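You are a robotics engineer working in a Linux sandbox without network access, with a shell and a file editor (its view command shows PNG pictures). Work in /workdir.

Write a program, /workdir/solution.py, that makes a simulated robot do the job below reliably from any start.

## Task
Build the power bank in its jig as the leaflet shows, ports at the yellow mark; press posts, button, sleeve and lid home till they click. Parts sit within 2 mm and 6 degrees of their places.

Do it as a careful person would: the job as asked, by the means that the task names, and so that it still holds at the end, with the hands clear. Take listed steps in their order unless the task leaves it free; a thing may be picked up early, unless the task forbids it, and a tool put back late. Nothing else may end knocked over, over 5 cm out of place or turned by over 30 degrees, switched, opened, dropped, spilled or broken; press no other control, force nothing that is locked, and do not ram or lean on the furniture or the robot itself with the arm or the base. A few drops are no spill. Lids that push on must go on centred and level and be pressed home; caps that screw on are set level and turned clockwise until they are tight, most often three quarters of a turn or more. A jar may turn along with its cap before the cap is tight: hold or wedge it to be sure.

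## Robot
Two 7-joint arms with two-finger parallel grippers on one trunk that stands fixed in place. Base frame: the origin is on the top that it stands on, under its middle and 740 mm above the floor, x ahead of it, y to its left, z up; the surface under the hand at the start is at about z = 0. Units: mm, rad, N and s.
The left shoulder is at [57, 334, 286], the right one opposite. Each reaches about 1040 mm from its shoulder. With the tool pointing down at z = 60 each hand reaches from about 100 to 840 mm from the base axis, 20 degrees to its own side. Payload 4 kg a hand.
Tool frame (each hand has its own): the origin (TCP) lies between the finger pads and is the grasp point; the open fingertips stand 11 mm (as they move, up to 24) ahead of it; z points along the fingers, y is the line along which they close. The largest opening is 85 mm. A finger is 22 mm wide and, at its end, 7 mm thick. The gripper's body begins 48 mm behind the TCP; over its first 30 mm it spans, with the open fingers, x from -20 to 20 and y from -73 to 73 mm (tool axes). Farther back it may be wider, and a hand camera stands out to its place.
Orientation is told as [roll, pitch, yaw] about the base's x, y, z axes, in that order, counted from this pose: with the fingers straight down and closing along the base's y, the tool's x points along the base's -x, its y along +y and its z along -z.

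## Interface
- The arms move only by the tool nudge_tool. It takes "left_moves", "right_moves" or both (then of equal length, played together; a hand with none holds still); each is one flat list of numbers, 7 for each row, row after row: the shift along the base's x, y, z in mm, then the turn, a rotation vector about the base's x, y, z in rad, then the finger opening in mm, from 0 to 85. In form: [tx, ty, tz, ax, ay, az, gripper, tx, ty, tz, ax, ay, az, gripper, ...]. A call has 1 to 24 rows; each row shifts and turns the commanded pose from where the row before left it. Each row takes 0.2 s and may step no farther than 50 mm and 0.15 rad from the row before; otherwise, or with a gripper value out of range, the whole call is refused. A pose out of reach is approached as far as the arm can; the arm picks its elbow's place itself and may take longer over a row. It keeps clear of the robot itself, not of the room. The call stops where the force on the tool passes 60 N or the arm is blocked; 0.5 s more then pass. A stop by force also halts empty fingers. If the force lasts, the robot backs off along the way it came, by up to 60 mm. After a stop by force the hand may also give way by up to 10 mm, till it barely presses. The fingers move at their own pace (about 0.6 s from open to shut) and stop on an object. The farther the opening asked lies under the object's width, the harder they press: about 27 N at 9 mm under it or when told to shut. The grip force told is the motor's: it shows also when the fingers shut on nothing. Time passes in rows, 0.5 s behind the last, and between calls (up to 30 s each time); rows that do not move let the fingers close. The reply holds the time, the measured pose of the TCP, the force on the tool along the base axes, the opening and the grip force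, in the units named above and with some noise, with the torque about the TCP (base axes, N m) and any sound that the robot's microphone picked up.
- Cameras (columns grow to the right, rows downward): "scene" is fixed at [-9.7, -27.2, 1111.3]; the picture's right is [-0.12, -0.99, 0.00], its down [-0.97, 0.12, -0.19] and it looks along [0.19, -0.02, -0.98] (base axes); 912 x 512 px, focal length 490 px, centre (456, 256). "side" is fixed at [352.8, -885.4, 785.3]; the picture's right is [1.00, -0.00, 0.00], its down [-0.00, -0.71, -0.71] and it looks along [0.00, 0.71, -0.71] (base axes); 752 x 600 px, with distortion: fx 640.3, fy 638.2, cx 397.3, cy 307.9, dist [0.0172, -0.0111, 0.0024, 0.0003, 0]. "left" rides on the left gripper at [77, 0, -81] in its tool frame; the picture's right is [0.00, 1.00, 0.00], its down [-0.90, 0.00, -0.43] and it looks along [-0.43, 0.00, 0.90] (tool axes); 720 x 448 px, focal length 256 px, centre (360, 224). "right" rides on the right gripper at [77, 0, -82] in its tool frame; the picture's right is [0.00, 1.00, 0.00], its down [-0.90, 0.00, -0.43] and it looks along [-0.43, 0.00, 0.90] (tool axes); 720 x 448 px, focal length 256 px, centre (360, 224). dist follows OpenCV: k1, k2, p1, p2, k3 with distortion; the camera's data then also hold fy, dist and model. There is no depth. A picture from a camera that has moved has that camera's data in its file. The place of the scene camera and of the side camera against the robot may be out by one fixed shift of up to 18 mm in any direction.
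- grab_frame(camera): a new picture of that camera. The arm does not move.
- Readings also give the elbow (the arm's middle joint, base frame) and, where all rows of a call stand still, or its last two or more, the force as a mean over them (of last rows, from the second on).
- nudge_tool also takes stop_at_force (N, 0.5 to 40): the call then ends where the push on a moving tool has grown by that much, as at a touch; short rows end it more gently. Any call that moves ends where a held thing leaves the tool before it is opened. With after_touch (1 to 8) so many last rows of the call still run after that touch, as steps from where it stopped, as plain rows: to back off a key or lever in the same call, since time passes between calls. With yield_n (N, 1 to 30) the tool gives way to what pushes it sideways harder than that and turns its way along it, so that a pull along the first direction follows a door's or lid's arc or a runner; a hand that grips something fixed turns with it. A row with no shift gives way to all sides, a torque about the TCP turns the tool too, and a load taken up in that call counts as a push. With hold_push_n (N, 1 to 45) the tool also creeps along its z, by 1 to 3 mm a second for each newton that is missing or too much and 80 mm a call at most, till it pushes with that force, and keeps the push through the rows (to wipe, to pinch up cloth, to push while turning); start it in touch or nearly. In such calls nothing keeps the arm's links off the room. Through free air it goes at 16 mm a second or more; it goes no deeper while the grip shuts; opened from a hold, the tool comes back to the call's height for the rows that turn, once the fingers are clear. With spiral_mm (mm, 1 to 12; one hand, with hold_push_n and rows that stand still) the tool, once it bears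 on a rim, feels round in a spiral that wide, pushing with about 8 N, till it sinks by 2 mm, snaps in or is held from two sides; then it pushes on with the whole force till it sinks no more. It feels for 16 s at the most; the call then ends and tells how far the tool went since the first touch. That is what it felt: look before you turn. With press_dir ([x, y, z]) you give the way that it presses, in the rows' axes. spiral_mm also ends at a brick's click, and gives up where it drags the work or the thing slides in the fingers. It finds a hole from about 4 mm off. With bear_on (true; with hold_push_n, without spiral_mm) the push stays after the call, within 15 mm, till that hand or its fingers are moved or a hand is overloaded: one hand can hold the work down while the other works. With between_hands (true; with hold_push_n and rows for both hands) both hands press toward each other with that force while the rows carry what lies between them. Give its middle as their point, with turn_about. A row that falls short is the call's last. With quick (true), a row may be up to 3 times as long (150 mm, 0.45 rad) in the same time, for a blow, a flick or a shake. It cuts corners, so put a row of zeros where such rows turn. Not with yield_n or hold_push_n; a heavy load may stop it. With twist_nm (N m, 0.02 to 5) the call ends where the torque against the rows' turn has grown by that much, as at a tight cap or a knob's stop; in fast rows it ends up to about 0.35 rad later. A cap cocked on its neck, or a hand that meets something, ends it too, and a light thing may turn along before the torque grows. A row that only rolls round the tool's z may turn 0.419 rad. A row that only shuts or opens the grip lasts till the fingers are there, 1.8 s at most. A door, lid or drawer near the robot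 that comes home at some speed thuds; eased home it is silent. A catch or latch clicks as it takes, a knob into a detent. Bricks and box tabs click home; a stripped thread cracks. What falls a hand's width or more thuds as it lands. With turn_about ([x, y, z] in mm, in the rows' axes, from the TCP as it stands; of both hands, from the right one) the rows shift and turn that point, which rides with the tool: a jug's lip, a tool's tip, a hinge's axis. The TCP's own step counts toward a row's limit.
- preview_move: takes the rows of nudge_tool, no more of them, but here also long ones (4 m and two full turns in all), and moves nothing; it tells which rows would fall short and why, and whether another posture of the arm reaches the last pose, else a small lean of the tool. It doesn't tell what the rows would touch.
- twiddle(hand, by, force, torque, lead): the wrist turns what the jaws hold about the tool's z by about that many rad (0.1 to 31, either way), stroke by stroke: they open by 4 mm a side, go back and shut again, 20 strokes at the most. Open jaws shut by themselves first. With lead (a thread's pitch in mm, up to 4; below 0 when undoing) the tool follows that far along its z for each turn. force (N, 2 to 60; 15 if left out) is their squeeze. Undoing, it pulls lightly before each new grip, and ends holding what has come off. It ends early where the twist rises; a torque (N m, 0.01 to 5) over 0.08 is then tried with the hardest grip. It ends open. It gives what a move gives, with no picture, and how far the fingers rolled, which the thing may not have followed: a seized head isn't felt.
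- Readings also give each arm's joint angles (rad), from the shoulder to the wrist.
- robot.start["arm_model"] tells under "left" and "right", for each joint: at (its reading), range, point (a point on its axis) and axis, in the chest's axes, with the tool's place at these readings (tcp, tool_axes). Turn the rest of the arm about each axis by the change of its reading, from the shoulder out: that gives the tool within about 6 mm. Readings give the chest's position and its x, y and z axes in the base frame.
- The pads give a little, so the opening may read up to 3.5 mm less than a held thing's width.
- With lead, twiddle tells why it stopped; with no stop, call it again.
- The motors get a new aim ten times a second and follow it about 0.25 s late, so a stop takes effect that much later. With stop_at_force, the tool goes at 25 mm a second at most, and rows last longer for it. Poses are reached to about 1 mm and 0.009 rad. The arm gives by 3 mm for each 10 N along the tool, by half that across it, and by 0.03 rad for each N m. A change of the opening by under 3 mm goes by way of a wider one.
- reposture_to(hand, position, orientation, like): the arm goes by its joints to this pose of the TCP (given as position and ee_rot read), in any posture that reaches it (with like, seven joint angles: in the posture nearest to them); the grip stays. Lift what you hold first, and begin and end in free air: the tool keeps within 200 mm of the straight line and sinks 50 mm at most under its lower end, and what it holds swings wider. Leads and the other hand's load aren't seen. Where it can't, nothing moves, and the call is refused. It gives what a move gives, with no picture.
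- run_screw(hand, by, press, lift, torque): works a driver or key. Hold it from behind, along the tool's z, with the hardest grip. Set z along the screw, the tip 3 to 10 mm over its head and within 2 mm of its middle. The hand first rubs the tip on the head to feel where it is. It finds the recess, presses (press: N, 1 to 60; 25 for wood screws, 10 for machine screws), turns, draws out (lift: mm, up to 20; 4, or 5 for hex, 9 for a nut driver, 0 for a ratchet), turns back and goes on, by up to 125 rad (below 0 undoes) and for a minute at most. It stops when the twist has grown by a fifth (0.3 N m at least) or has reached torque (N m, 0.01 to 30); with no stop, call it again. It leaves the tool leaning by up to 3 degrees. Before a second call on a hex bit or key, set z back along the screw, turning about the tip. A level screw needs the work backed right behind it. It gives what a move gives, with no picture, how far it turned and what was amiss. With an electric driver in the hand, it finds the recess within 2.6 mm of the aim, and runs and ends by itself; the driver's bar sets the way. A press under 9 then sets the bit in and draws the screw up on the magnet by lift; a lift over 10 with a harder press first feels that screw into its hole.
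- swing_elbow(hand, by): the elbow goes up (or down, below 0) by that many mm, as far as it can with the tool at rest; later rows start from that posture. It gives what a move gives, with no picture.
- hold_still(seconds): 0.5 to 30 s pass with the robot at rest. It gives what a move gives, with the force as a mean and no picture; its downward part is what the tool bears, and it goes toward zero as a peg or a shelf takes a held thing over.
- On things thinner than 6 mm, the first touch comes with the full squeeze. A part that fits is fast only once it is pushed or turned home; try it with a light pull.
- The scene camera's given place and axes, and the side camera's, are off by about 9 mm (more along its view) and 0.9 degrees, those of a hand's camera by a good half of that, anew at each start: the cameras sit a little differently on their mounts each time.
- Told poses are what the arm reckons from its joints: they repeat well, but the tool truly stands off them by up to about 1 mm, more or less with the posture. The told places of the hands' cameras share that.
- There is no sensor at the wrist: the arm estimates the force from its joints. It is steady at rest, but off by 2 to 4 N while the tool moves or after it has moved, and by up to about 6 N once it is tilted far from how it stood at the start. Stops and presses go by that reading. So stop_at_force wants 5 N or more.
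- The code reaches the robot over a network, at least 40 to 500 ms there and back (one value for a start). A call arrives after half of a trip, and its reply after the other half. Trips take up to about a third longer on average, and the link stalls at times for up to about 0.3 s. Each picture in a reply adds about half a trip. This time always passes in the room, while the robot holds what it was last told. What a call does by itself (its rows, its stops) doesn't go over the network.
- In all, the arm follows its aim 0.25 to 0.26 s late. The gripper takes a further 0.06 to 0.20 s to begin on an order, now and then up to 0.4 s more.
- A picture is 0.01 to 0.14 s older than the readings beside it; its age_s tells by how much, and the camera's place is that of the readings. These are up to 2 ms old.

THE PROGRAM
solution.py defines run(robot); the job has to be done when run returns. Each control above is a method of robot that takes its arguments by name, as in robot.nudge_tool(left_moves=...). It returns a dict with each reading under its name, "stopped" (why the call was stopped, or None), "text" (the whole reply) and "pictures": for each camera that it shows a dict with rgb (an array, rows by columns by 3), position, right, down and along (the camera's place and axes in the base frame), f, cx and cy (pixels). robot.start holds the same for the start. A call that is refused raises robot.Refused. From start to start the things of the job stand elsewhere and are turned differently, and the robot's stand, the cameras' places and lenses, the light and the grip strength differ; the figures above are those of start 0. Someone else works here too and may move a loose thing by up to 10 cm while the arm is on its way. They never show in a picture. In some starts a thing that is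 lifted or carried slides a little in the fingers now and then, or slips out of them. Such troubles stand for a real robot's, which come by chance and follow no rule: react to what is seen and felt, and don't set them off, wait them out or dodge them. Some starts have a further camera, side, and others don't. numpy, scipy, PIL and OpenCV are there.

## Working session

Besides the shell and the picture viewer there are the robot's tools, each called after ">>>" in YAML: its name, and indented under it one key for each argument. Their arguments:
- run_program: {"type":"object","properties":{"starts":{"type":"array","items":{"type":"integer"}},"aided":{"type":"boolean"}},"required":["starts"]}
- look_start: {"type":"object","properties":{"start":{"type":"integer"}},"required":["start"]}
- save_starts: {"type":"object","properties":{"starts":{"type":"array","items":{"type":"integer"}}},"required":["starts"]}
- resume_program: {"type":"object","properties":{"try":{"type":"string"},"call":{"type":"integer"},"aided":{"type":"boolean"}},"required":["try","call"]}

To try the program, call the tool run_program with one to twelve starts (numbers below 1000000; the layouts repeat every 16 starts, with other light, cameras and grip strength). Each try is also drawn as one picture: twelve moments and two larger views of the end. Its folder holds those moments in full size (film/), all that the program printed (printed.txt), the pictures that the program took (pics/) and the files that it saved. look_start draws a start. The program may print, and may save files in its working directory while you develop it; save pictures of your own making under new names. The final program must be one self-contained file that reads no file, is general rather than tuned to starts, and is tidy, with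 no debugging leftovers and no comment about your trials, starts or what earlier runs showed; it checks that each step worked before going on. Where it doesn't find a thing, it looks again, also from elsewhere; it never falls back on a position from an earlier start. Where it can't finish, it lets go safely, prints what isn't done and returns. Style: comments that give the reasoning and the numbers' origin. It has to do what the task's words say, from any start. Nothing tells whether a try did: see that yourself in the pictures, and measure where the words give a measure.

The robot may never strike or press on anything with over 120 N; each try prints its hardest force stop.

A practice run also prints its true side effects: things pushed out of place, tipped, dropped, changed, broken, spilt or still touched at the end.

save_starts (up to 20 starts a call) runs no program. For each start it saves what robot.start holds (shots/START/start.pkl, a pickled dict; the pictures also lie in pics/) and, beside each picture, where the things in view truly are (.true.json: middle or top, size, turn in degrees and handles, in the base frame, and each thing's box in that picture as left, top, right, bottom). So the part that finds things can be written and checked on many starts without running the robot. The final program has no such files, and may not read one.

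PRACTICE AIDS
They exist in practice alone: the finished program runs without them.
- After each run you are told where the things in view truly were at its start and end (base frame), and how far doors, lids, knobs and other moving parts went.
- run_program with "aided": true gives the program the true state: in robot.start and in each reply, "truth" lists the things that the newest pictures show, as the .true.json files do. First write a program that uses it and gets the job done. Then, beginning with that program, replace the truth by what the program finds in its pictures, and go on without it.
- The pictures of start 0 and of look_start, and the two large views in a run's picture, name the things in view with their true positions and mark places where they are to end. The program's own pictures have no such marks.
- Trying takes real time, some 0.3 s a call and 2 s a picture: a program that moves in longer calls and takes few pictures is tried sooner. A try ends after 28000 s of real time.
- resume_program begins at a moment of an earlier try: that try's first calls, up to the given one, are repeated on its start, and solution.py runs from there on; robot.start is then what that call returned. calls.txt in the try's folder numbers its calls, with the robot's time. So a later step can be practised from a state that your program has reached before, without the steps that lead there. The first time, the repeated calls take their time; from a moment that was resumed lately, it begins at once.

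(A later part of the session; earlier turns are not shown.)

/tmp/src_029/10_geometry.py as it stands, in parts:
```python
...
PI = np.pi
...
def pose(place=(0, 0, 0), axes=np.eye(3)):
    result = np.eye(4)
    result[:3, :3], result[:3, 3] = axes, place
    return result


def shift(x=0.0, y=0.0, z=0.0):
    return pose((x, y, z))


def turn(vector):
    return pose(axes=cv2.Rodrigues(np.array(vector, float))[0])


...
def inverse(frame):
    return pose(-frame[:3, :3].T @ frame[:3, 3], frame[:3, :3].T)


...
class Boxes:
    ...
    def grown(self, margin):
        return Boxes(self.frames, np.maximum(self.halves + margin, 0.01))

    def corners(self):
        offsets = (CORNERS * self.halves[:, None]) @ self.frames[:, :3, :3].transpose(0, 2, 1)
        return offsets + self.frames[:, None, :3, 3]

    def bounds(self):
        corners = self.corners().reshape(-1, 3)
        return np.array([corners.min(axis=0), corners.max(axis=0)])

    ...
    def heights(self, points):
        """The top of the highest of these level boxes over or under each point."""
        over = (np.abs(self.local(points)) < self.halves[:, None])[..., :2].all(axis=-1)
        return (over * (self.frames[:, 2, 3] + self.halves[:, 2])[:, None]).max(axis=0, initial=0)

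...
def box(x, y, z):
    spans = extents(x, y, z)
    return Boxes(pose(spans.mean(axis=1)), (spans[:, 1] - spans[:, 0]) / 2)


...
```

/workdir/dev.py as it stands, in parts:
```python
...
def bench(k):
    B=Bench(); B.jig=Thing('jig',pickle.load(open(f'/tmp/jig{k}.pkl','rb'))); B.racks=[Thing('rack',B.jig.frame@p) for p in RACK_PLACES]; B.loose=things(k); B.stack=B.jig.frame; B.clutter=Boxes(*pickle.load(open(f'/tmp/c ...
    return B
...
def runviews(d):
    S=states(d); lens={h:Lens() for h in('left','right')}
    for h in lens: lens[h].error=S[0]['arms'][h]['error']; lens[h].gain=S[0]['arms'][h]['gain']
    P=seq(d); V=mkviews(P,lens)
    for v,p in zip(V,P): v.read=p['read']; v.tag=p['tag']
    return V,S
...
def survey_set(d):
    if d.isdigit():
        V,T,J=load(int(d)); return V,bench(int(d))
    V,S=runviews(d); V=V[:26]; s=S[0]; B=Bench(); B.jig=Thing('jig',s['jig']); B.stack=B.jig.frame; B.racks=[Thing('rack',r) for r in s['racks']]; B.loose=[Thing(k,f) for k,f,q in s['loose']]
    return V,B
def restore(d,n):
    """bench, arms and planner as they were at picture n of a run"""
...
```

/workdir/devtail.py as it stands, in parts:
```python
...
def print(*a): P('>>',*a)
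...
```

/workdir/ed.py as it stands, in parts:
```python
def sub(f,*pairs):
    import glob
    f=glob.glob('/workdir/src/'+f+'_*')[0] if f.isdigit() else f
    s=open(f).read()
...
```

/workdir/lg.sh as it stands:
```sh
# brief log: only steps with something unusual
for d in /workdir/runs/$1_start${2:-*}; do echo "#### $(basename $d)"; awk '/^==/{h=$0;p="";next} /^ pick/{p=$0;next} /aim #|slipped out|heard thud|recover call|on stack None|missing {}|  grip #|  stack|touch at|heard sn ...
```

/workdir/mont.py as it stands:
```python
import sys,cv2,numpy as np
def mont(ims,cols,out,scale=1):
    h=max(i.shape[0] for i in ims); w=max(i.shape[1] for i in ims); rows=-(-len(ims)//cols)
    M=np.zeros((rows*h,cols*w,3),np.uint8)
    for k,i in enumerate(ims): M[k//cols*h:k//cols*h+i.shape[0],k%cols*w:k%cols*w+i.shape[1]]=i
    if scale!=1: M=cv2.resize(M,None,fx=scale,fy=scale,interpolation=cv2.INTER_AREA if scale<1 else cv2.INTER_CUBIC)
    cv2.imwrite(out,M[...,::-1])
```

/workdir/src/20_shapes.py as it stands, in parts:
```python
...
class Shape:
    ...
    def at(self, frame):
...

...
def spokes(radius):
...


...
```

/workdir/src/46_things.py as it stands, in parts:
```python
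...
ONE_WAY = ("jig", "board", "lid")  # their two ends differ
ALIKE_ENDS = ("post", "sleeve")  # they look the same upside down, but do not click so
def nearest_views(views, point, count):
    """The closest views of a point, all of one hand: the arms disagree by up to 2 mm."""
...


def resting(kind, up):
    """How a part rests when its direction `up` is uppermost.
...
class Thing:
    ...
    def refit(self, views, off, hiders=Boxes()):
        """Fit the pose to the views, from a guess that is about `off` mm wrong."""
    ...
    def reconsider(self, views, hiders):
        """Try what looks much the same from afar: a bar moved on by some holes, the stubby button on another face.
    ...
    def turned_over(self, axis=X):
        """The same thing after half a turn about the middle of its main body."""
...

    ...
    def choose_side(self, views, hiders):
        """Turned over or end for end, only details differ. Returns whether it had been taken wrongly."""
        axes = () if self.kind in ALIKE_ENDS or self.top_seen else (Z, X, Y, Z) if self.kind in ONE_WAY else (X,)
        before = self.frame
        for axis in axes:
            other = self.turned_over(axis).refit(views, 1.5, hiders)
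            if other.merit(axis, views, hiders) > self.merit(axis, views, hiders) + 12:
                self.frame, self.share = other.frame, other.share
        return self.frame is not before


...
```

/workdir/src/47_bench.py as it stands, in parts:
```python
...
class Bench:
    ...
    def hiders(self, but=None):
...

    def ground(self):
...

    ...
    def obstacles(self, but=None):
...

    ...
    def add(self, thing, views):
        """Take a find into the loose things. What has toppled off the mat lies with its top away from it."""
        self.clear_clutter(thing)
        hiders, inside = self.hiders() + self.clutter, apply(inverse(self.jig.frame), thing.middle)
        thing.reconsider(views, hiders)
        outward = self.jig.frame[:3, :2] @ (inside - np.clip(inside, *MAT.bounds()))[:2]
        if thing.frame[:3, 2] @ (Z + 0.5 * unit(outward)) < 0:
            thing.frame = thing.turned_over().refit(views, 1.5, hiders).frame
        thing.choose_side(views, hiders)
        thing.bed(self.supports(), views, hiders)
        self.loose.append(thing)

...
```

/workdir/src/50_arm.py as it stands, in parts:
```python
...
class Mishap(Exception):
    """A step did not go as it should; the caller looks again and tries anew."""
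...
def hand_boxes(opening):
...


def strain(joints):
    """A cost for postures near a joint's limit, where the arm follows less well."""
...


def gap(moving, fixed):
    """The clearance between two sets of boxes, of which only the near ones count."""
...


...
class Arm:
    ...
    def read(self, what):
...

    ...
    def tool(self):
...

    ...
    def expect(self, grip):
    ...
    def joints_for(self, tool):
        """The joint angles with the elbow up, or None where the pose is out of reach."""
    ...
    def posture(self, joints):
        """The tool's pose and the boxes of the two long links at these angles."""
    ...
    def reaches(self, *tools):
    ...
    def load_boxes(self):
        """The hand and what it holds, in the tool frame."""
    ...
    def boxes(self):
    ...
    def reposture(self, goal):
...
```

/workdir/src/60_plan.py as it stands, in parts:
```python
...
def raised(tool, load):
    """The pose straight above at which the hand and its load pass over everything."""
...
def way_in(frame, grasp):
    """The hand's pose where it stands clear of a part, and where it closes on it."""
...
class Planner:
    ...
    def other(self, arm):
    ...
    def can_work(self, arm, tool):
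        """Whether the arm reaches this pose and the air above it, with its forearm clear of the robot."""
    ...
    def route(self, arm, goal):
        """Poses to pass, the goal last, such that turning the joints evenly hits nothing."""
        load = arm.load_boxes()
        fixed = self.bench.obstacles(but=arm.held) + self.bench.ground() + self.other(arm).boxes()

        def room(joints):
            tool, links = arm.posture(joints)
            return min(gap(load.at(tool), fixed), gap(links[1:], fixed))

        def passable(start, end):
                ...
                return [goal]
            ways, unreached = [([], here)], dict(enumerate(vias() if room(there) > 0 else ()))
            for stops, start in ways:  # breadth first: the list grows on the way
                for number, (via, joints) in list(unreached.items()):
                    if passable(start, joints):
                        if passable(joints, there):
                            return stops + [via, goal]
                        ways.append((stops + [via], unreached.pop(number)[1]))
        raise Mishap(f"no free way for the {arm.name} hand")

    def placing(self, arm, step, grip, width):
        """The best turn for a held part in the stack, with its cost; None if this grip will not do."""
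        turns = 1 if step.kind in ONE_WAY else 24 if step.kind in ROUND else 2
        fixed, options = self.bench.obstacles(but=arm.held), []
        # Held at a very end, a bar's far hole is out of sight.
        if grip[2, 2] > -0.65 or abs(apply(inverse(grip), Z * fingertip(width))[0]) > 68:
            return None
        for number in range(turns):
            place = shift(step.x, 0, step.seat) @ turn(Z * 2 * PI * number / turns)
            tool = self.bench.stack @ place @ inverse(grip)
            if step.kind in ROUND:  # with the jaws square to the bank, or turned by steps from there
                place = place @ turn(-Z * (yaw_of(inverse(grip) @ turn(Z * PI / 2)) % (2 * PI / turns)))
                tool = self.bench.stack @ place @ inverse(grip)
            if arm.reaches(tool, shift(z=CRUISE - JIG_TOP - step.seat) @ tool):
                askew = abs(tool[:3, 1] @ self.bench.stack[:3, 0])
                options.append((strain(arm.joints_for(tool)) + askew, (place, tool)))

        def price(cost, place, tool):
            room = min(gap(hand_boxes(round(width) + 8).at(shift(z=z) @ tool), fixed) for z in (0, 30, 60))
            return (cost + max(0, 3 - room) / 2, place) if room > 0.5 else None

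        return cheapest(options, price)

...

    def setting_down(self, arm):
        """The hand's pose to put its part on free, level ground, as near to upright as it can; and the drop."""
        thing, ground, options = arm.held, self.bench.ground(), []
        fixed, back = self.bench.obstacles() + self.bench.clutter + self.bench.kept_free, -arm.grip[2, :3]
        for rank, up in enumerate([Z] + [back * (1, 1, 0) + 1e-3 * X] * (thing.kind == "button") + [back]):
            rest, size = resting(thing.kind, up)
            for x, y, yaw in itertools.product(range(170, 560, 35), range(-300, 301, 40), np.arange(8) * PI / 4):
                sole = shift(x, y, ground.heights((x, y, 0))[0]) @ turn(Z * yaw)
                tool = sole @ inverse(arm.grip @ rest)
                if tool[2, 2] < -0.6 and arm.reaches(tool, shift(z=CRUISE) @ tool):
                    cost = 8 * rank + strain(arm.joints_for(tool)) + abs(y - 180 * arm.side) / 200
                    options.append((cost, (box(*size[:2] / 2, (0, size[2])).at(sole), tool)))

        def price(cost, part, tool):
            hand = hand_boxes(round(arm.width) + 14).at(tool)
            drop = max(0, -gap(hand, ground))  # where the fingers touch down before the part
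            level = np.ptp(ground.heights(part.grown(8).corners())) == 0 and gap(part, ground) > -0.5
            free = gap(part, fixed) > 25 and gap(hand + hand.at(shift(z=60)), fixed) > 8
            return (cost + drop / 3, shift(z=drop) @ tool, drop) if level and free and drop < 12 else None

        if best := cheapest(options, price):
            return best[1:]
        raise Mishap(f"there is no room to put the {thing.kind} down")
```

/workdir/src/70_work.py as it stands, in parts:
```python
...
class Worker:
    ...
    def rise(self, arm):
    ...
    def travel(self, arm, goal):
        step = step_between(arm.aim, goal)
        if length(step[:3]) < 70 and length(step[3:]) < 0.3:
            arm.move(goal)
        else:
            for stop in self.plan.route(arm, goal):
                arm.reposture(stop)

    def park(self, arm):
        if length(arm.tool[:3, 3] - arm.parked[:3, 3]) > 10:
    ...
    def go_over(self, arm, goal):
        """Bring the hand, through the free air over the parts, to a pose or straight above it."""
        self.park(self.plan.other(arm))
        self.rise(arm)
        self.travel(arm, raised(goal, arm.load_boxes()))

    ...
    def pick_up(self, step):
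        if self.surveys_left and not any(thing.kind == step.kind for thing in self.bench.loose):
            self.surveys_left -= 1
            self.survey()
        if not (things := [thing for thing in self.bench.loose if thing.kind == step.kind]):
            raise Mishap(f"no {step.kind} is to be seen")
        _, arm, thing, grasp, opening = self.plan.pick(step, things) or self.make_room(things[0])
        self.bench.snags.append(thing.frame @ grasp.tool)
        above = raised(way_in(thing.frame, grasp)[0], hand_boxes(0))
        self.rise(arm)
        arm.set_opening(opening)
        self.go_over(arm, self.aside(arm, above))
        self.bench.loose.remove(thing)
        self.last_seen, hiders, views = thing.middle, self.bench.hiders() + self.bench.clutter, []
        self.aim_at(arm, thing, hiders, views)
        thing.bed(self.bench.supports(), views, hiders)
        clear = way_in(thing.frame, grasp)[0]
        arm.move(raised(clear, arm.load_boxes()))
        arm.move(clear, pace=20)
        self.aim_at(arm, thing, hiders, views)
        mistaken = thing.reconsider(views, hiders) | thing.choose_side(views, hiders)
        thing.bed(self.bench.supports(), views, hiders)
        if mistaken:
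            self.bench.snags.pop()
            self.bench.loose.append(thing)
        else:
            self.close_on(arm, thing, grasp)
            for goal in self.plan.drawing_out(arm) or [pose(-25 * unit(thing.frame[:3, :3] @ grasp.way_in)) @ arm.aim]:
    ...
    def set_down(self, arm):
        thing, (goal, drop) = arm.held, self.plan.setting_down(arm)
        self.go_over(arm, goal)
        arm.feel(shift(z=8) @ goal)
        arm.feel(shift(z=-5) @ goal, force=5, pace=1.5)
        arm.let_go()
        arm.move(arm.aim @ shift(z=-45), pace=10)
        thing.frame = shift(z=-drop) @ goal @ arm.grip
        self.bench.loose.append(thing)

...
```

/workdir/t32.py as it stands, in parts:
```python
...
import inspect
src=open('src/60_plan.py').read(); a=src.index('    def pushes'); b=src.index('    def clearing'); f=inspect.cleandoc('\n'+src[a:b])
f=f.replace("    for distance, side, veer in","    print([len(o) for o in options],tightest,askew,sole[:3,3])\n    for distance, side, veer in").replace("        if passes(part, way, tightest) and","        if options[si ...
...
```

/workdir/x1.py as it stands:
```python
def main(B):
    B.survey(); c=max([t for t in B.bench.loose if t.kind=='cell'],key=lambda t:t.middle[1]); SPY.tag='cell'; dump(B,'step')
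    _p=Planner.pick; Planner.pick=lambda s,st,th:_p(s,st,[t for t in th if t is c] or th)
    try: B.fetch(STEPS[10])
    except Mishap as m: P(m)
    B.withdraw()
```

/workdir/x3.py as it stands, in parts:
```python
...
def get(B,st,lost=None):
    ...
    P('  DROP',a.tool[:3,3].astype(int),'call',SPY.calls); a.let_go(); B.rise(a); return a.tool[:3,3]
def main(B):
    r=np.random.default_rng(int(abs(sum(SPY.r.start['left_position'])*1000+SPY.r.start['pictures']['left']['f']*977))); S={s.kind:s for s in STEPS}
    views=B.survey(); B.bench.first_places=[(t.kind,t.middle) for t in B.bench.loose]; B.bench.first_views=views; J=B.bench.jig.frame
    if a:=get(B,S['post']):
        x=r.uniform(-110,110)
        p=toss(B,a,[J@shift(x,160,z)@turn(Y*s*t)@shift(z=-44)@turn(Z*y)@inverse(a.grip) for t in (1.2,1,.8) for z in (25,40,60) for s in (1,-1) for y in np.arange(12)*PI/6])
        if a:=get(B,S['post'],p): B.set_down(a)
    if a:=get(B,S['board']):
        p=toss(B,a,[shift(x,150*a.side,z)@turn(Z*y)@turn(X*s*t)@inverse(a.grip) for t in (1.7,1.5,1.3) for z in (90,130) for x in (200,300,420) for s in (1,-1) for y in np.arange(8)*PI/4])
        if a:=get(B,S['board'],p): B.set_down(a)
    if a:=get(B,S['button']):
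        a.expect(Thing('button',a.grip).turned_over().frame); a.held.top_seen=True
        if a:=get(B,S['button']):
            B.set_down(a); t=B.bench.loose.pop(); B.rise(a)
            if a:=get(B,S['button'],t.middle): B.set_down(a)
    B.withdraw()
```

View /tmp/a.png

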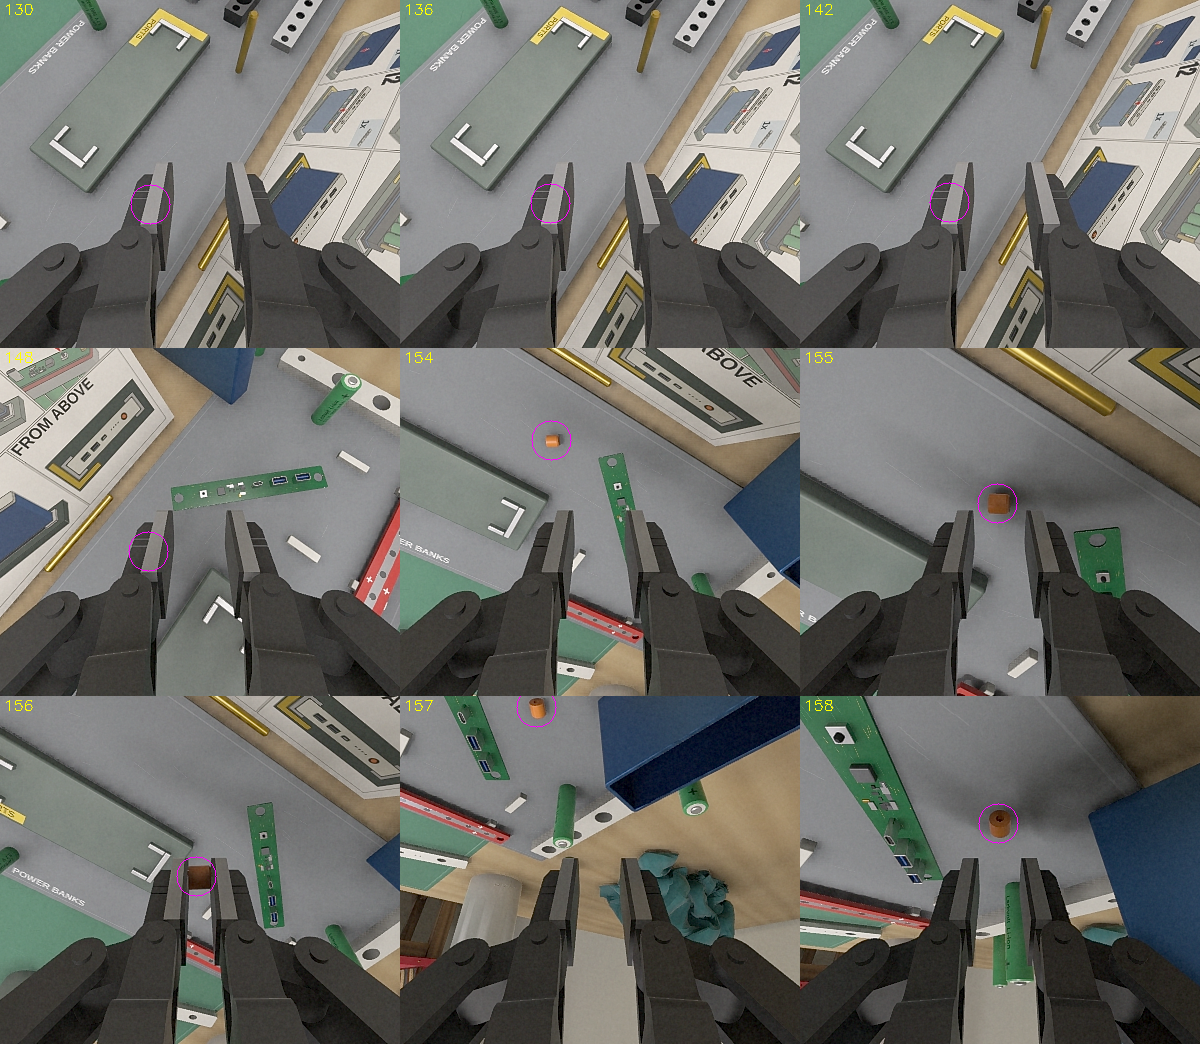

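```bash
cd /workdir && cat > t34.py <<'E'
from dev import *
V,S=runviews('030_start106'); V,B,A,PL,st=restore('030_start106',len(V)-1); a=A[1]
print(a.tool,a.read('joint angles'),A[0].tool[:3,3]); g,d=PL.setting_down(a); g=raised(g,a.load_boxes()); print(g,a.joints_for(g),d)
fixed=B.obstacles(but=a.held)+B.ground()+A[0].boxes(); q0,q1=a.read('joint angles'),a.joints_for(g)
for s in np.linspace(0,1,9):
    t,l=a.posture(q0+s*(q1-q0)); print(t[:3,3],gap(a.load_boxes().at(t),fixed),gap(l[1:],fixed))
E
python t34.py
```

```text
[[  0.     1.    -0.   240.8 ]
 [  0.7   -0.    -0.71  -8.9 ]
 [ -0.71   0.    -0.7  161.  ]
 [  0.     0.     0.     1.  ]] [ 1.22  0.85 -0.04  1.35  0.25  1.71  0.24] [270.  600.4 249.9]
[[  0.5   -0.71   0.5  225.58]
 [ -0.5   -0.71  -0.5   33.77]
 [  0.71   0.    -0.71 159.9 ]
 [  0.     0.     0.     1.  ]] [ 1.55  0.75 -0.    1.56  0.54  1.45 -2.58] 10.770207195189334
[242.55  -9.18 160.56] 89.80444041778456 1000.0
[241.25  -6.03 159.17] 81.58579437769936 1000.0
[239.95  -2.24 158.21] 43.66832259735253 1000.0
[238.53   2.2  157.66] 20.964427489766365 37.624866227485285
[236.87   7.31 157.48] 5.247676895050972 21.213936602226426
[234.85  13.05 157.65] -3.684500363828704 25.67169503487719
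[232.37  19.41 158.13] -4.461173206202147 32.8375645450642
[229.31  26.34 158.89] 5.795335535418857 91.98352426484527
[225.58  33.77 159.9 ] 16.411038787308982 80.29701818972922
```

```bash
cd /workdir && python - <<'E'
from ed import sub
s=open('src/60_plan.py').read(); a=s.index('    def setting_down')
s=s[:a]+'''    def setting_down(self, arm):
        """The hand's pose to put its part on free, level ground, as near to upright as it can; and the drop."""
        thing, ground, hand, options = arm.held, self.bench.ground(), hand_boxes(round(arm.width) + 14), []
        fixed, back = self.bench.obstacles() + self.bench.clutter + self.bench.kept_free, -arm.grip[2, :3]
        # The button is too small to hand over, so it is righted by way of its side.
        for rank, up in enumerate([Z] + [back * (1, 1, 0) + 1e-3 * X] * (thing.kind == "button") + [back]):
            rest, size = resting(thing.kind, up)
            tool = inverse(arm.grip @ rest)
            drop = max(0, -hand.at(tool).bounds()[0, 2])  # where the fingers touch down before the part
            for x, y, yaw in itertools.product(range(170, 560, 35), range(-380, 381, 40), np.arange(8) * PI / 4):
                sole = shift(x, y, ground.heights((x, y, 0))[0]) @ turn(Z * yaw)
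                goal = shift(z=drop) @ sole @ tool
                if tool[2, 2] < -0.6 and drop < 12 and arm.reaches(goal):
                    cost = 8 * rank + strain(arm.joints_for(goal)) + np.hypot(x - 330, y - 180 * arm.side) / 200
                    options.append((cost, box(*size[:2] / 2, (0, size[2])).at(sole), goal, drop))
        for _, part, goal, drop in sorted(options, key=lambda option: option[0]):
            level = np.ptp(ground.heights(part.grown(8).corners())) == 0 and gap(part + hand.at(goal), ground) > -0.5
            if (level and gap(part, fixed) > 25 and gap(hand.at(goal) + hand.at(shift(z=60) @ goal), fixed) > 8
                    and self.can_work(arm, goal) and self.route(arm, raised(goal, arm.load_boxes()))):
                return goal, drop
        raise Mishap(f"there is no room to put the {thing.kind} down")
'''
open('src/60_plan.py','w').write(s)
sub('60','''        raise Mishap(f"no free way for the {arm.name} hand")
''','''        return None
''','such that turning the joints evenly hits nothing."""','such that turning the joints evenly hits nothing; or None."""')
sub('70','''        else:
            for stop in self.plan.route(arm, goal):
                arm.reposture(stop)
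''','''        elif stops := self.plan.route(arm, goal):
            for stop in stops:
                arm.reposture(stop)
        else:
            raise Mishap(f"no free way for the {arm.name} hand")
''','''        thing, (goal, drop) = arm.held''','''        self.park(self.plan.other(arm))
        self.rise(arm)
        thing, (goal, drop) = arm.held''',
'''        above = raised(way_in(thing.frame, grasp)[0], hand_boxes(0))
''','''        clear = way_in(thing.frame, grasp)[0]
        # Leaning with its camera uppermost, the hand has to stand back, or its fingers would hide the part.
        above = raised(clear @ shift(z=-140 * max(0, clear[2, 0])), hand_boxes(0))
''')
sub('46','''        axes = () if self.kind in ALIKE_ENDS or self.top_seen else (Z, X, Y, Z) if self.kind in ONE_WAY else (X,)
        before = self.frame
        for axis in axes:
''','''        if self.kind in (*ALIKE_ENDS, "button") or self.top_seen:
            return False
        before = self.frame
        for axis in (Z, X, Y, Z) if self.kind in ONE_WAY else (X,):
''')
sub('47','''        thing.reconsider(views, hiders)
''','','''        thing.choose_side(views, hiders)
''','''        thing.reconsider(views, hiders)
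        thing.choose_side(views, hiders)
''','''            thing.frame = thing.turned_over().refit(views, 1.5, hiders).frame
''','''            thing.frame = thing.turned_over().frame
            thing.refit(views, 1.5, hiders)
''')
sub('x3.py',"def main(B):\n","_p=Planner.pick\nPlanner.pick=lambda s,st,th:_p(s,st,th[-1:])\n_m=Worker.make_room\nWorker.make_room=lambda s,t:_m(s,[x for x in s.bench.loose if x.kind==t.kind][-1])\ndef main(B):\n",
"""        a.expect(Thing('button',a.grip).turned_over().frame); a.held.top_seen=True
        if a:=get(B,S['button']):
""","""        a.expect(Thing('button',a.grip).turned_over().frame); rc=Thing.reconsider; Thing.reconsider=lambda *a:False; a=get(B,S['button']); Thing.reconsider=rc
        if a:
""")
s=open('x3.py').read(); a=s.index("    if a:=get(B,S['board']):"); b=s.index("    if a:=get(B,S['button']):"); open('x4.py','w').write(s[:a]+s[b:])
E
grep -n -A14 "def add" src/47_bench.py; sh mk.sh x4.py
```

```text
122:    def add(self, thing, views):
123-        """Take a find into the loose things. What has toppled off the mat lies with its top away from it."""
124-        self.clear_clutter(thing)
125-        hiders, inside = self.hiders() + self.clutter, apply(inverse(self.jig.frame), thing.middle)
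126-        outward = self.jig.frame[:3, :2] @ (inside - np.clip(inside, *MAT.bounds()))[:2]
127-        if thing.frame[:3, 2] @ (Z + 0.5 * unit(outward)) < 0:
128-            thing.frame = thing.turned_over().frame
129-            thing.refit(views, 1.5, hiders)
130-        thing.reconsider(views, hiders)
131-        thing.choose_side(views, hiders)
132-        thing.bed(self.supports(), views, hiders)
133-        self.loose.append(thing)
134-
135-    def find_parts(self, table, views, wanted, effort):
136-        """Add the wanted parts to the loose things, the surest first. Returns what is still missing.
```

```bash
cd /workdir && cat > t35.py <<'E'
from dev import *
for k in [str(k) for k in range(16)]+[os.path.basename(d) for d in sorted(glob.glob('runs/029*')+glob.glob('runs/030*'))]:
    try: V,B=survey_set(k)
    except Exception as e: continue
    b=[t for t in B.loose if t.kind=='button'][0]; H=B.hiders(but=b); N=nearest_views(V,b.middle,5); b.refit(N,2,H)
    R=[Thing('button',pose(b.middle)@turn(tip)@pose(-b.shape.middle)).refit(N,2,H).share for tip in (0 * X, PI * X, *spokes(1.6) * PI / 2)]
    print(k,'%.2f'%b.share,np.array(R[:2]),'%.2f'%max(R[2:]))
E
python t35.py > /tmp/o1 & python t25.py button > /tmp/o2; wait; cat /tmp/o1 /tmp/o2
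```

```text
0 0.80 [0.79 0.67] 0.61
1 0.79 [0.79 0.67] 0.62
2 0.80 [0.8 0.7] 0.60
3 0.74 [0.74 0.68] 0.63
4 0.76 [0.76 0.65] 0.52
5 0.81 [0.81 0.71] 0.60
6 0.85 [0.85 0.77] 0.60
7 0.82 [0.82 0.73] 0.66
8 0.82 [0.82 0.75] 0.66
9 0.83 [0.83 0.75] 0.57
10 0.82 [0.82 0.71] 0.63
11 0.83 [0.83 0.73] 0.63
12 0.81 [0.81 0.72] 0.59
13 0.83 [0.83 0.76] 0.67
14 0.82 [0.82 0.73] 0.58
15 0.78 [0.79 0.7 ] 0.61
029_start80 0.80 [0.79 0.69] 0.62
029_start82 0.80 [0.8 0.7] 0.65
029_start83 0.86 [0.86 0.77] 0.69
029_start85 0.83 [0.83 0.73] 0.61
029_start86 0.81 [0.81 0.74] 0.57
029_start88 0.83 [0.83 0.77] 0.65
029_start89 0.81 [0.81 0.72] 0.56
029_start95 0.84 [0.84 0.76] 0.64
030_start104 0.83 [0.83 0.75] 0.65
030_start106 0.79 [0.79 0.69] 0.57
030_start108 0.87 [0.87 0.77] 0.60
030_start110 0.86 [0.86 0.75] 0.61
020_start60_159 button [420 -41  13] t0 d1 t0 q0.82  0s
025_start65_236 button [218  97   5] t0 d1 t0 q0.83  0s
025_start74_220 button [283 -30  13] t90 d1 t84 q0.76  0s
025_start74_225 button [282  13  13] t90 d2 t0 q0.75 BAD 0s
025_start74_237 button [ 333 -140  115] t90 d0 t88 q0.63  21s
025_start74_249 button [ 337 -243   13] t90 d1 t89 q0.83  0s
025_start74_256 button [ 338 -245   13] t90 d1 t88 q0.79  0s
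025_start79_277 button [518 147  13] t0 d0 t0 q0.84  0s
029_start82_235 button [224 111  13] t0 d1 t0 q0.81  0s
029_start85_249 button [310  32  13] t180 d1 t179 q0.84  0s
029_start85_256 button [283  83  13] t180 d1 t0 q0.77 BAD 0s
029_start89_199 button [436 -51  13] t0 d1 t0 q0.84  0s
```

>>> run_program:
  starts: [96,98,99,101]
  aided: true

```text
start 96: the program ran to its end; ended at 1053 s after 424 calls; force stops 0; side effects: none; picture: runs/031_start96/film.png
truly, at the start (base frame, mm): case foot middle [151.0, 155.0, 10.0], turned -177.0 degrees; minus rail middle [307.0, 122.0, 17.0], turned -90.0 degrees; deep cell spacer middle [373.0, 122.0, 18.0], turned -90.0 degrees; shallow cell spacer middle [583.0, 218.0, 6.0], turned -103.0 degrees; plus rail middle [241.0, -322.0, 17.0], turned -90.0 degrees; charging board middle [212.0, -357.0, 14.0], turned 88.0 degrees; round cell middle [168.0, 248.0, 9.0], turned 90.0 degrees; round cell middle [447.0, 81.0, 42.0], turned -7.0 degrees; round cell middle [170.0, 111.0, 34.0], turned -153.0 degrees; round cell middle [375.0, -405.0, 42.0], turned 142.0 degrees; round cell middle [397.0, -547.0, 34.0], turned 110.0 degrees; round cell middle [409.0, -169.0, 42.0], turned -97.0 degrees; brass post middle [415.0, 252.0, 53.0], turned -90.0 degrees; brass post middle [415.0, -452.0, 53.0], turned -90.0 degrees; push button middle [181.0, -101.0, 5.0], turned 18.0 degrees; case sleeve middle [526.0, -412.0, 49.0], turned 8.0 degrees
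truly, at the end (base frame, mm): case foot middle [151.0, 155.0, 10.0], turned -177.0 degrees; minus rail middle [307.0, 122.0, 17.0], turned -90.0 degrees; deep cell spacer middle [373.0, 122.0, 18.0], turned -90.0 degrees; shallow cell spacer middle [583.0, 218.0, 6.0], turned -103.0 degrees; plus rail middle [241.0, -322.0, 17.0], turned -90.0 degrees; charging board middle [212.0, -357.0, 14.0], turned 88.0 degrees; round cell middle [168.0, 248.0, 9.0], turned 90.0 degrees; round cell middle [447.0, 81.0, 42.0], turned -7.0 degrees; round cell middle [170.0, 111.0, 34.0], turned -153.0 degrees; round cell middle [375.0, -405.0, 42.0], turned 142.0 degrees; round cell middle [397.0, -547.0, 34.0], turned 110.0 degrees; round cell middle [409.0, -169.0, 42.0], turned -97.0 degrees; brass post middle [479.0, -227.0, 4.0], turned 180.0 degrees; brass post middle [241.0, -60.0, 53.0], turned -45.0 degrees; push button middle [414.0, 180.0, 13.0], turned -175.0 degrees; case sleeve middle [526.0, -412.0, 49.0], turned 8.0 degrees

start 98: the program ran to its end; ended at 365 s after 153 calls; force stops 0; side effects: bank post is still touched; picture: runs/031_start98/film.png
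truly, at the start (base frame, mm): case foot middle [241.0, 272.0, 13.0], turned -90.0 degrees; minus rail middle [307.0, 272.0, 17.0], turned -90.0 degrees; deep cell spacer middle [454.0, 458.0, 12.0], turned -177.0 degrees; shallow cell spacer middle [439.0, 272.0, 14.0], turned -90.0 degrees; plus rail middle [241.0, -172.0, 17.0], turned -90.0 degrees; charging board middle [183.0, -81.0, 11.0], turned -100.0 degrees; round cell middle [224.0, 427.0, 42.0], turned 125.0 degrees; round cell middle [172.0, 234.0, 34.0], turned -70.0 degrees; round cell middle [207.0, 385.0, 42.0], turned 120.0 degrees; round cell middle [411.0, -361.0, 34.0], turned -171.0 degrees; round cell middle [333.0, -111.0, 42.0], turned 58.0 degrees; round cell middle [449.0, -261.0, 42.0], turned -173.0 degrees; brass post middle [415.0, 402.0, 53.0], turned -90.0 degrees; brass post middle [415.0, -302.0, 53.0], turned -90.0 degrees; push button middle [224.0, 111.0, 13.0], turned 72.0 degrees; case sleeve middle [454.0, -43.0, 52.0], turned 96.0 degrees
truly, at the end (base frame, mm): case foot middle [241.0, 272.0, 13.0], turned -90.0 degrees; minus rail middle [307.0, 272.0, 17.0], turned -90.0 degrees; deep cell spacer middle [454.0, 458.0, 12.0], turned -177.0 degrees; shallow cell spacer middle [439.0, 272.0, 14.0], turned -90.0 degrees; plus rail middle [241.0, -172.0, 17.0], turned -90.0 degrees; charging board middle [183.0, -81.0, 11.0], turned -100.0 degrees; round cell middle [224.0, 427.0, 42.0], turned 125.0 degrees; round cell middle [172.0, 234.0, 34.0], turned -70.0 degrees; round cell middle [207.0, 385.0, 42.0], turned 120.0 degrees; round cell middle [411.0, -361.0, 34.0], turned -171.0 degrees; round cell middle [333.0, -111.0, 42.0], turned 58.0 degrees; round cell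 middle [449.0, -261.0, 42.0], turned -173.0 degrees; brass post middle [489.0, -169.0, 140.0], turned -168.0 degrees; brass post middle [415.0, -302.0, 53.0], turned -90.0 degrees; push button middle [224.0, 111.0, 13.0], turned 72.0 degrees; case sleeve middle [519.0, -340.0, 44.0], turned 45.0 degrees

start 99: the program ran to its end; ended at 926 s after 396 calls; force stops 0; side effects: none; picture: runs/031_start99/film.png
truly, at the start (base frame, mm): case foot middle [291.0, 222.0, 13.0], turned -90.0 degrees; minus rail middle [357.0, 222.0, 17.0], turned -90.0 degrees; deep cell spacer middle [423.0, 222.0, 18.0], turned -90.0 degrees; shallow cell spacer middle [489.0, 222.0, 14.0], turned -90.0 degrees; plus rail middle [291.0, -222.0, 17.0], turned -90.0 degrees; charging board middle [281.0, -424.0, 6.0], turned -22.0 degrees; round cell middle [205.0, 155.0, 34.0], turned -170.0 degrees; round cell middle [502.0, 75.0, 42.0], turned 176.0 degrees; round cell middle [647.0, 300.0, 34.0], turned 169.0 degrees; round cell middle [199.0, -332.0, 34.0], turned 171.0 degrees; round cell middle [423.0, -419.0, 34.0], turned 4.0 degrees; round cell middle [501.0, -364.0, 42.0], turned 83.0 degrees; brass post middle [465.0, 352.0, 53.0], turned -90.0 degrees; brass post middle [465.0, -352.0, 53.0], turned -90.0 degrees; push button middle [318.0, -117.0, 13.0], turned -135.0 degrees; case sleeve middle [185.0, -26.0, 15.0], turned 80.0 degrees
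truly, at the end (base frame, mm): case foot middle [291.0, 222.0, 13.0], turned -90.0 degrees; minus rail middle [357.0, 222.0, 17.0], turned -90.0 degrees; deep cell spacer middle [423.0, 222.0, 18.0], turned -90.0 degrees; shallow cell spacer middle [489.0, 222.0, 14.0], turned -90.0 degrees; plus rail middle [291.0, -222.0, 17.0], turned -90.0 degrees; charging board middle [281.0, -424.0, 6.0], turned -22.0 degrees; round cell middle [205.0, 155.0, 34.0], turned -170.0 degrees; round cell middle [502.0, 75.0, 42.0], turned 176.0 degrees; round cell middle [647.0, 300.0, 34.0], turned 169.0 degrees; round cell middle [199.0, -332.0, 34.0], turned 171.0 degrees; round cell middle [423.0, -419.0, 34.0], turned 4.0 degrees; round cell middle [501.0, -364.0, 42.0], turned 83.0 degrees; brass post middle [415.0, -140.0, 53.0], turned -38.0 degrees; brass post middle [465.0, -352.0, 53.0], turned -90.0 degrees; push button middle [275.0, -99.0, 13.0], turned -117.0 degrees; case sleeve middle [185.0, -26.0, 15.0], turned 80.0 degrees

start 101: the program ran to its end; ended at 865 s after 392 calls; force stops 0; side effects: none; picture: runs/031_start101/film.png
truly, at the start (base frame, mm): case foot middle [195.0, 15.0, 5.0], turned 85.0 degrees; minus rail middle [357.0, 222.0, 17.0], turned -90.0 degrees; deep cell spacer middle [212.0, 235.0, 10.0], turned -106.0 degrees; shallow cell spacer middle [465.0, 141.0, 14.0], turned -89.0 degrees; plus rail middle [291.0, -222.0, 17.0], turned -90.0 degrees; charging board middle [254.0, -276.0, 14.0], turned -97.0 degrees; round cell middle [210.0, 362.0, 9.0], turned 80.0 degrees; round cell middle [628.0, 293.0, 34.0], turned -62.0 degrees; round cell middle [515.0, 290.0, 42.0], turned 82.0 degrees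; round cell middle [452.0, -177.0, 42.0], turned 29.0 degrees; round cell middle [171.0, -292.0, 34.0], turned 55.0 degrees; round cell middle [405.0, -193.0, 42.0], turned 5.0 degrees; brass post middle [465.0, 352.0, 53.0], turned -90.0 degrees; brass post middle [465.0, -352.0, 53.0], turned -90.0 degrees; push button middle [290.0, 18.0, 13.0], turned -122.0 degrees; case sleeve middle [546.0, -310.0, 50.0], turned 61.0 degrees
truly, at the end (base frame, mm): case foot middle [195.0, 15.0, 5.0], turned 85.0 degrees; minus rail middle [357.0, 222.0, 17.0], turned -90.0 degrees; deep cell spacer middle [212.0, 235.0, 10.0], turned -106.0 degrees; shallow cell spacer middle [465.0, 141.0, 14.0], turned -89.0 degrees; plus rail middle [291.0, -222.0, 17.0], turned -90.0 degrees; charging board middle [254.0, -276.0, 14.0], turned -97.0 degrees; round cell middle [210.0, 362.0, 9.0], turned 80.0 degrees; round cell middle [628.0, 293.0, 34.0], turned -62.0 degrees; round cell middle [515.0, 290.0, 42.0], turned 82.0 degrees; round cell middle [452.0, -177.0, 42.0], turned 29.0 degrees; round cell middle [171.0, -292.0, 34.0], turned 55.0 degrees; round cell middle [405.0, -193.0, 42.0], turned 5.0 degrees; brass post middle [310.0, -99.0, 53.0], turned 34.0 degrees; brass post middle [465.0, -352.0, 53.0], turned -90.0 degrees; push button middle [311.0, 181.0, 13.0], turned 48.0 degrees; case sleeve middle [546.0, -310.0, 50.0], turned 61.0 degrees
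```

```bash
cd /workdir; sh lg.sh 031 | cut -c1-150 | head -170
```

```text
#### 031_start101
survey 17 of 17 [379.38  -0.8   22.01] pics 26 []
== post 73  t=106 call=56 pic=26
 pick left [464 351  52] c2.1 g0.0 o14 q0.62
>> GOT post truth 465 352 z113-202 y-90 t0 belief t0 y0
  DROP [540 136  77] call 75
== post 73  t=174 call=77 pic=30
  found post [535 132   1] [ 0.  1. -0.] q0.54 truth 536 133 z-22--14 y-5 t90
  SHOVE left [532  71  25] [-0.97  0.   -0.25] [ 0.25 -0.   -0.97] [ 0 99  0] call 90
>> the post lay where no grasp had room
  found post [544 217   4] [-0.    1.    0.02] q0.66 truth 545 218 z-22--14 y-22 t90
  SHOVE left [534 159  28] [-1.  0.  0.] [ 0.  0. -1.] [ 0 99  0] call 108
  feel: left 34.3 [534.7 225.5  31.7] [-2.9 -1.   3.1]
>> the post lay where no grasp had room
  found post [546 258   4] [0. 1. 0.] q0.76 truth 547 259 z-23--13 y-24 t90
 pick left [546 258   4] c10.3 g4.6 o5 q0.76
 handover [326 174 248] [-0.25 -0.62 -0.75] call 140
>> GOT post truth 323 145 z198-215 y-168 t86 belief t85 y12
 SET DOWN call 158
== button 48  t=366 call=165 pic=53
 pick left [289  17  12] c2.1 g0.0 o14 q0.81
>> the button does not sit in the fingers as it should
>> GOT button truth 290 18 z114-125 y-121 t0 belief t0 y0
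== button 48  t=393 call=184 pic=58
 SET DOWN call 184
 pick left [415 180  12] c5.0 g3.1 o14 q0.29
 SET DOWN call 205
 pick left [485  20  13] c4.1 g2.0 o14 q0.66
 SET DOWN call 228
 pick left [415 140  13] c6.7 g3.1 o14 q0.66
>> GOT button truth 412 138 z115-128 y-32 t87 belief t95 y141
 SET DOWN call 251
== button 48  t=562 call=258 pic=68
  found button [484  20  12] [-0. -0.  1.] q0.70 truth 485 21 z-15--2 y-43 t90
 pick left [484  20  12] c2.2 g0.0 o14 q0.70
  RECONSIDERED button [-3.7 -2.2 4.8|-1154 913 -214] 0.42>0.63
 pick left [485  19  14] c4.1 g2.0 o14 q0.63
 SET DOWN call 291
 pick left [415 140  13] c6.7 g3.1 o14 q0.62
  RECONSIDERED button [-5.4 1.3 0.1|-49 -2242 999] 0.66>0.81
 pick left [417 139  13] c5.1 g3.1 o14 q0.81
>> the left hand did not get there (None)
  RECONSIDERED button [3.2 3.3 5.3|1244 -939 -191] 0.66>0.73
  found button [415 138  12] [0.5  0.87 0.02] q0.73 truth 416 139 z-15--2 y135 t90
 pick left [415 138  12] c6.7 g3.1 o14 q0.73
  RECONSIDERED button [-7.1 -6.2 -0.3|-2071 2179 785] 0.66>0.77
 pick left [415 138  13] c5.2 g3.1 o14 q0.77
  RECONSIDERED button [6.8 6.6 -0.3|-2160 2258 -18] 0.74>0.87
 pick left [416 138  13] c5.8 g3.1 o14 q0.87
>> the button is not where it was seen
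  RECONSIDERED button [3.3 3.2 5.5|1228 -955 -212] 0.69>0.78
  found button [415 138  12] [0.5  0.86 0.02] q0.78 truth 416 139 z-15--2 y135 t90
 pick left [415 138  12] c12.3 g3.1 o14 q0.78
>> GOT button truth 411 134 z114-127 y131 t90 belief t106 y-58
 SET DOWN call 371
  sweep left [299 162 159]
end t=864 real=906 cpu=174
#### 031_start96
survey 17 of 17 [330.17 -99.01  22.01] pics 26 []
== post 73  t=102 call=56 pic=26
 pick left [415 252  52] c2.1 g0.0 o14 q0.73
>> GOT post truth 415 252 z113-202 y-89 t0 belief t0 y0
  sweep left [ 490 -154  170]
  DROP [ 490 -154   97] call 84
== post 73  t=171 call=86 pic=30
  found post [ 486 -147    4] [-0.  1. -0.] q0.69 truth 487 -148 z-23--12 y7 t90
  SHOVE right [486 -86  29] [1. 0. 0.] [ 0. -0. -1.] [   0 -279    0] call 98
>> the post lay where no grasp had room
  found post [ 479 -226    4] [0.   1.   0.04] q0.76 truth 479 -227 z-24--12 y180 t90
  CLEAR ('post', array([ 415, -451,   52])) 8s call 117
>> GOT post truth 415 -451 z112-202 y-90 t0 belief t0 y0
 SET DOWN call 133
== button 48  t=311 call=138 pic=44
 pick left [ 180 -100    4] c2.7 g0.0 o14 q0.80
>> GOT button truth 181 -101 z113-123 y18 t0 belief t0 y0
== button 48  t=340 call=157 pic=48
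 SET DOWN call 157
 pick left [415 180  12] c5.1 g3.1 o14 q0.52
 SET DOWN call 178
 pick right [450  20  13] c1.9 g0.0 o14 q0.65
 SET DOWN call 201
 pick right [ 415 -220   13] c4.1 g2.0 o14 q0.65
 SET DOWN call 223
 pick right [ 310 -260   13] c5.0 g3.1 o14 q0.68
  feel: left 6.8 [ 307.8 -255.2   41.2] [1.2 0.1 0.4]
>> the fingers met something on their way to the button
  found button [ 312 -253   11] [ 0. -0.  1.] q0.68 truth 312 -255 z-16--1 y88 t90
 pick left [ 312 -253   11] c3.7 g0.0 o14 q0.68
  feel: left 7.0 [ 313.  -254.1   40.1] [-0.6  1.8  1.2]
>> the fingers met something on their way to the button
  found button [ 312 -253   11] [0. 0. 1.] q0.64 truth 312 -255 z-16--1 y88 t90
 pick right [ 312 -253   11] c8.7 g1.0 o14 q0.64
>> GOT button truth 312 -255 z111-125 y90 t88 belief t0 y0
 SET DOWN call 292
== button 48  t=683 call=298 pic=75
  RECONSIDERED button [0.7 4.5 5.6|1504 -472 342] 0.64>0.74
  found button [ 345 -259   12] [0.5  0.87 0.  ] q0.74 truth 345 -260 z-16--2 y-1 t90
 pick right [ 345 -259   12] c5.5 g3.1 o14 q0.74
  RECONSIDERED button [-0.1 -9.3 -0.1|2712 -50 1563] 0.78>0.92
 pick left [ 345 -259   13] c6.8 g3.1 o14 q0.92
  RECONSIDERED button [4.7 4.3 -0.7|855 -790 1493] 0.74>0.84
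 pick left [ 345 -261   12] c4.4 g1.0 o13 q0.84
  RECONSIDERED button [-4.6 4.5 1.2|1306 1123 1251] 0.59>0.73
 pick right [ 345 -260   13] c6.2 g3.1 o14 q0.73
  RECONSIDERED button [-0.1 -9.3 -0.0|3021 -27 810] 0.78>0.90
 pick left [ 344 -259   13] c6.9 g3.1 o14 q0.90
  RECONSIDERED button [5.0 4.3 0.2|1329 -1198 1442] 0.62>0.78
 pick left [ 346 -261   14] c3.4 g0.0 o14 q0.78
  RECONSIDERED button [-3.6 5.3 3.1|1138 413 1198] 0.56>0.78
 pick right [ 344 -259   13] c5.3 g3.1 o14 q0.78
  RECONSIDERED button [-0.1 -9.4 -0.1|3020 -45 808] 0.78>0.91
 pick left [ 344 -260   13] c6.8 g3.1 o14 q0.91
  RECONSIDERED button [0.1 9.3 -2.8|-2981 -241 -771] 0.69>0.80
 pick right [ 345 -260   14] c5.0 g2.0 o14 q0.80
  RECONSIDERED button [-0.1 -9.6 0.1|3016 -23 814] 0.77>0.89
 pick left [ 345 -259   12] c7.0 g3.1 o14 q0.89
  RECONSIDERED button [4.2 4.5 -0.8|983 -652 1475] 0.75>0.86
 pick left [ 345 -261   12] c4.4 g1.0 o14 q0.86
  RECONSIDERED button [-3.8 -4.8 3.4|-1537 1454 -671] 0.50>0.76
 pick left [ 345 -259   13] c6.8 g3.1 o13 q0.76
>> found no grip to place the button with
>> GOT button truth 345 -256 z112-126 y-1 t90 belief t98 y-5
 SET DOWN call 417
end t=1053 real=1066 cpu=251
#### 031_start98
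survey 17 of 17 [330.3   50.21  22.  ] pics 26 []
== post 73  t=122 call=56 pic=26
 pick left [415 402  52] c2.0 g0.0 o14 q0.59
>> GOT post truth 414 402 z112-201 y-90 t0 belief t0 y0
  DROP [490  96  96] call 75
== post 73  t=190 call=77 pic=30
  found post [488 100   5] [0.   1.   0.03] q0.50 truth 485 100 z-24--12 y-174 t90
  CLEAR ('sleeve', array([454, -42,  51])) 6s call 90
 SET DOWN call 106
  SHOVE right [480 162  26] [0.88 0.   0.48] [ 0.48  0.   -0.88] [   0 -279    0] call 113
>> the post lay where no grasp had room
  found post [ 488 -168    4] [ 0.  1. -0.] q0.58 truth 488 -169 z-24--12 y-168 t90
 pick right [ 488 -168    4] c6.6 g3.1 o9 q0.58
 SET DOWN call 151
>> there is no room to put the post down
 SET DOWN call 152
>> there is no room to put the post down
 SET DOWN call 153
>> there is no room to put the post down
 SET DOWN call 153
>> there is no room to put the post down
 SET DOWN call 153
>> there is no room to put the post down
>> FAILED post
 SET DOWN call 153
Traceback (most recent call last):
  File "solution.py", line 2219, in run
    try: main(Builder(SPY))
         ~~~~^^^^^^^^^^^^^^
  File "solution.py", line 2253, in main
    if a:=get(B,S['post'],p): B.set_down(a)
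          ~~~^^^^^^^^^^^^^^^
  File "solution.py", line 2236, in get
    if B.holder(): B.set_down(B.holder())
                   ~~~~~~~~~~^^^^^^^^^^^^
  File "solution.py", line 2163, in g
    c=before(s,*a,**k) if before else None; r=f(s,*a,**k)
                                              ~^^^^^^^^^^
  File "solution.py", line 1896, in set_down
    thing, (goal, drop) = arm.held, self.plan.setting_down(arm)
                                    ~~~~~~~~~~~~~~~~~~~~~~^^^^^
  File "solution.py", line 1629, in setting_down
    raise Mishap(f"there is no room to put the {thing.kind} down")
<run_path>.Mishap: there is no room to put the post down
```

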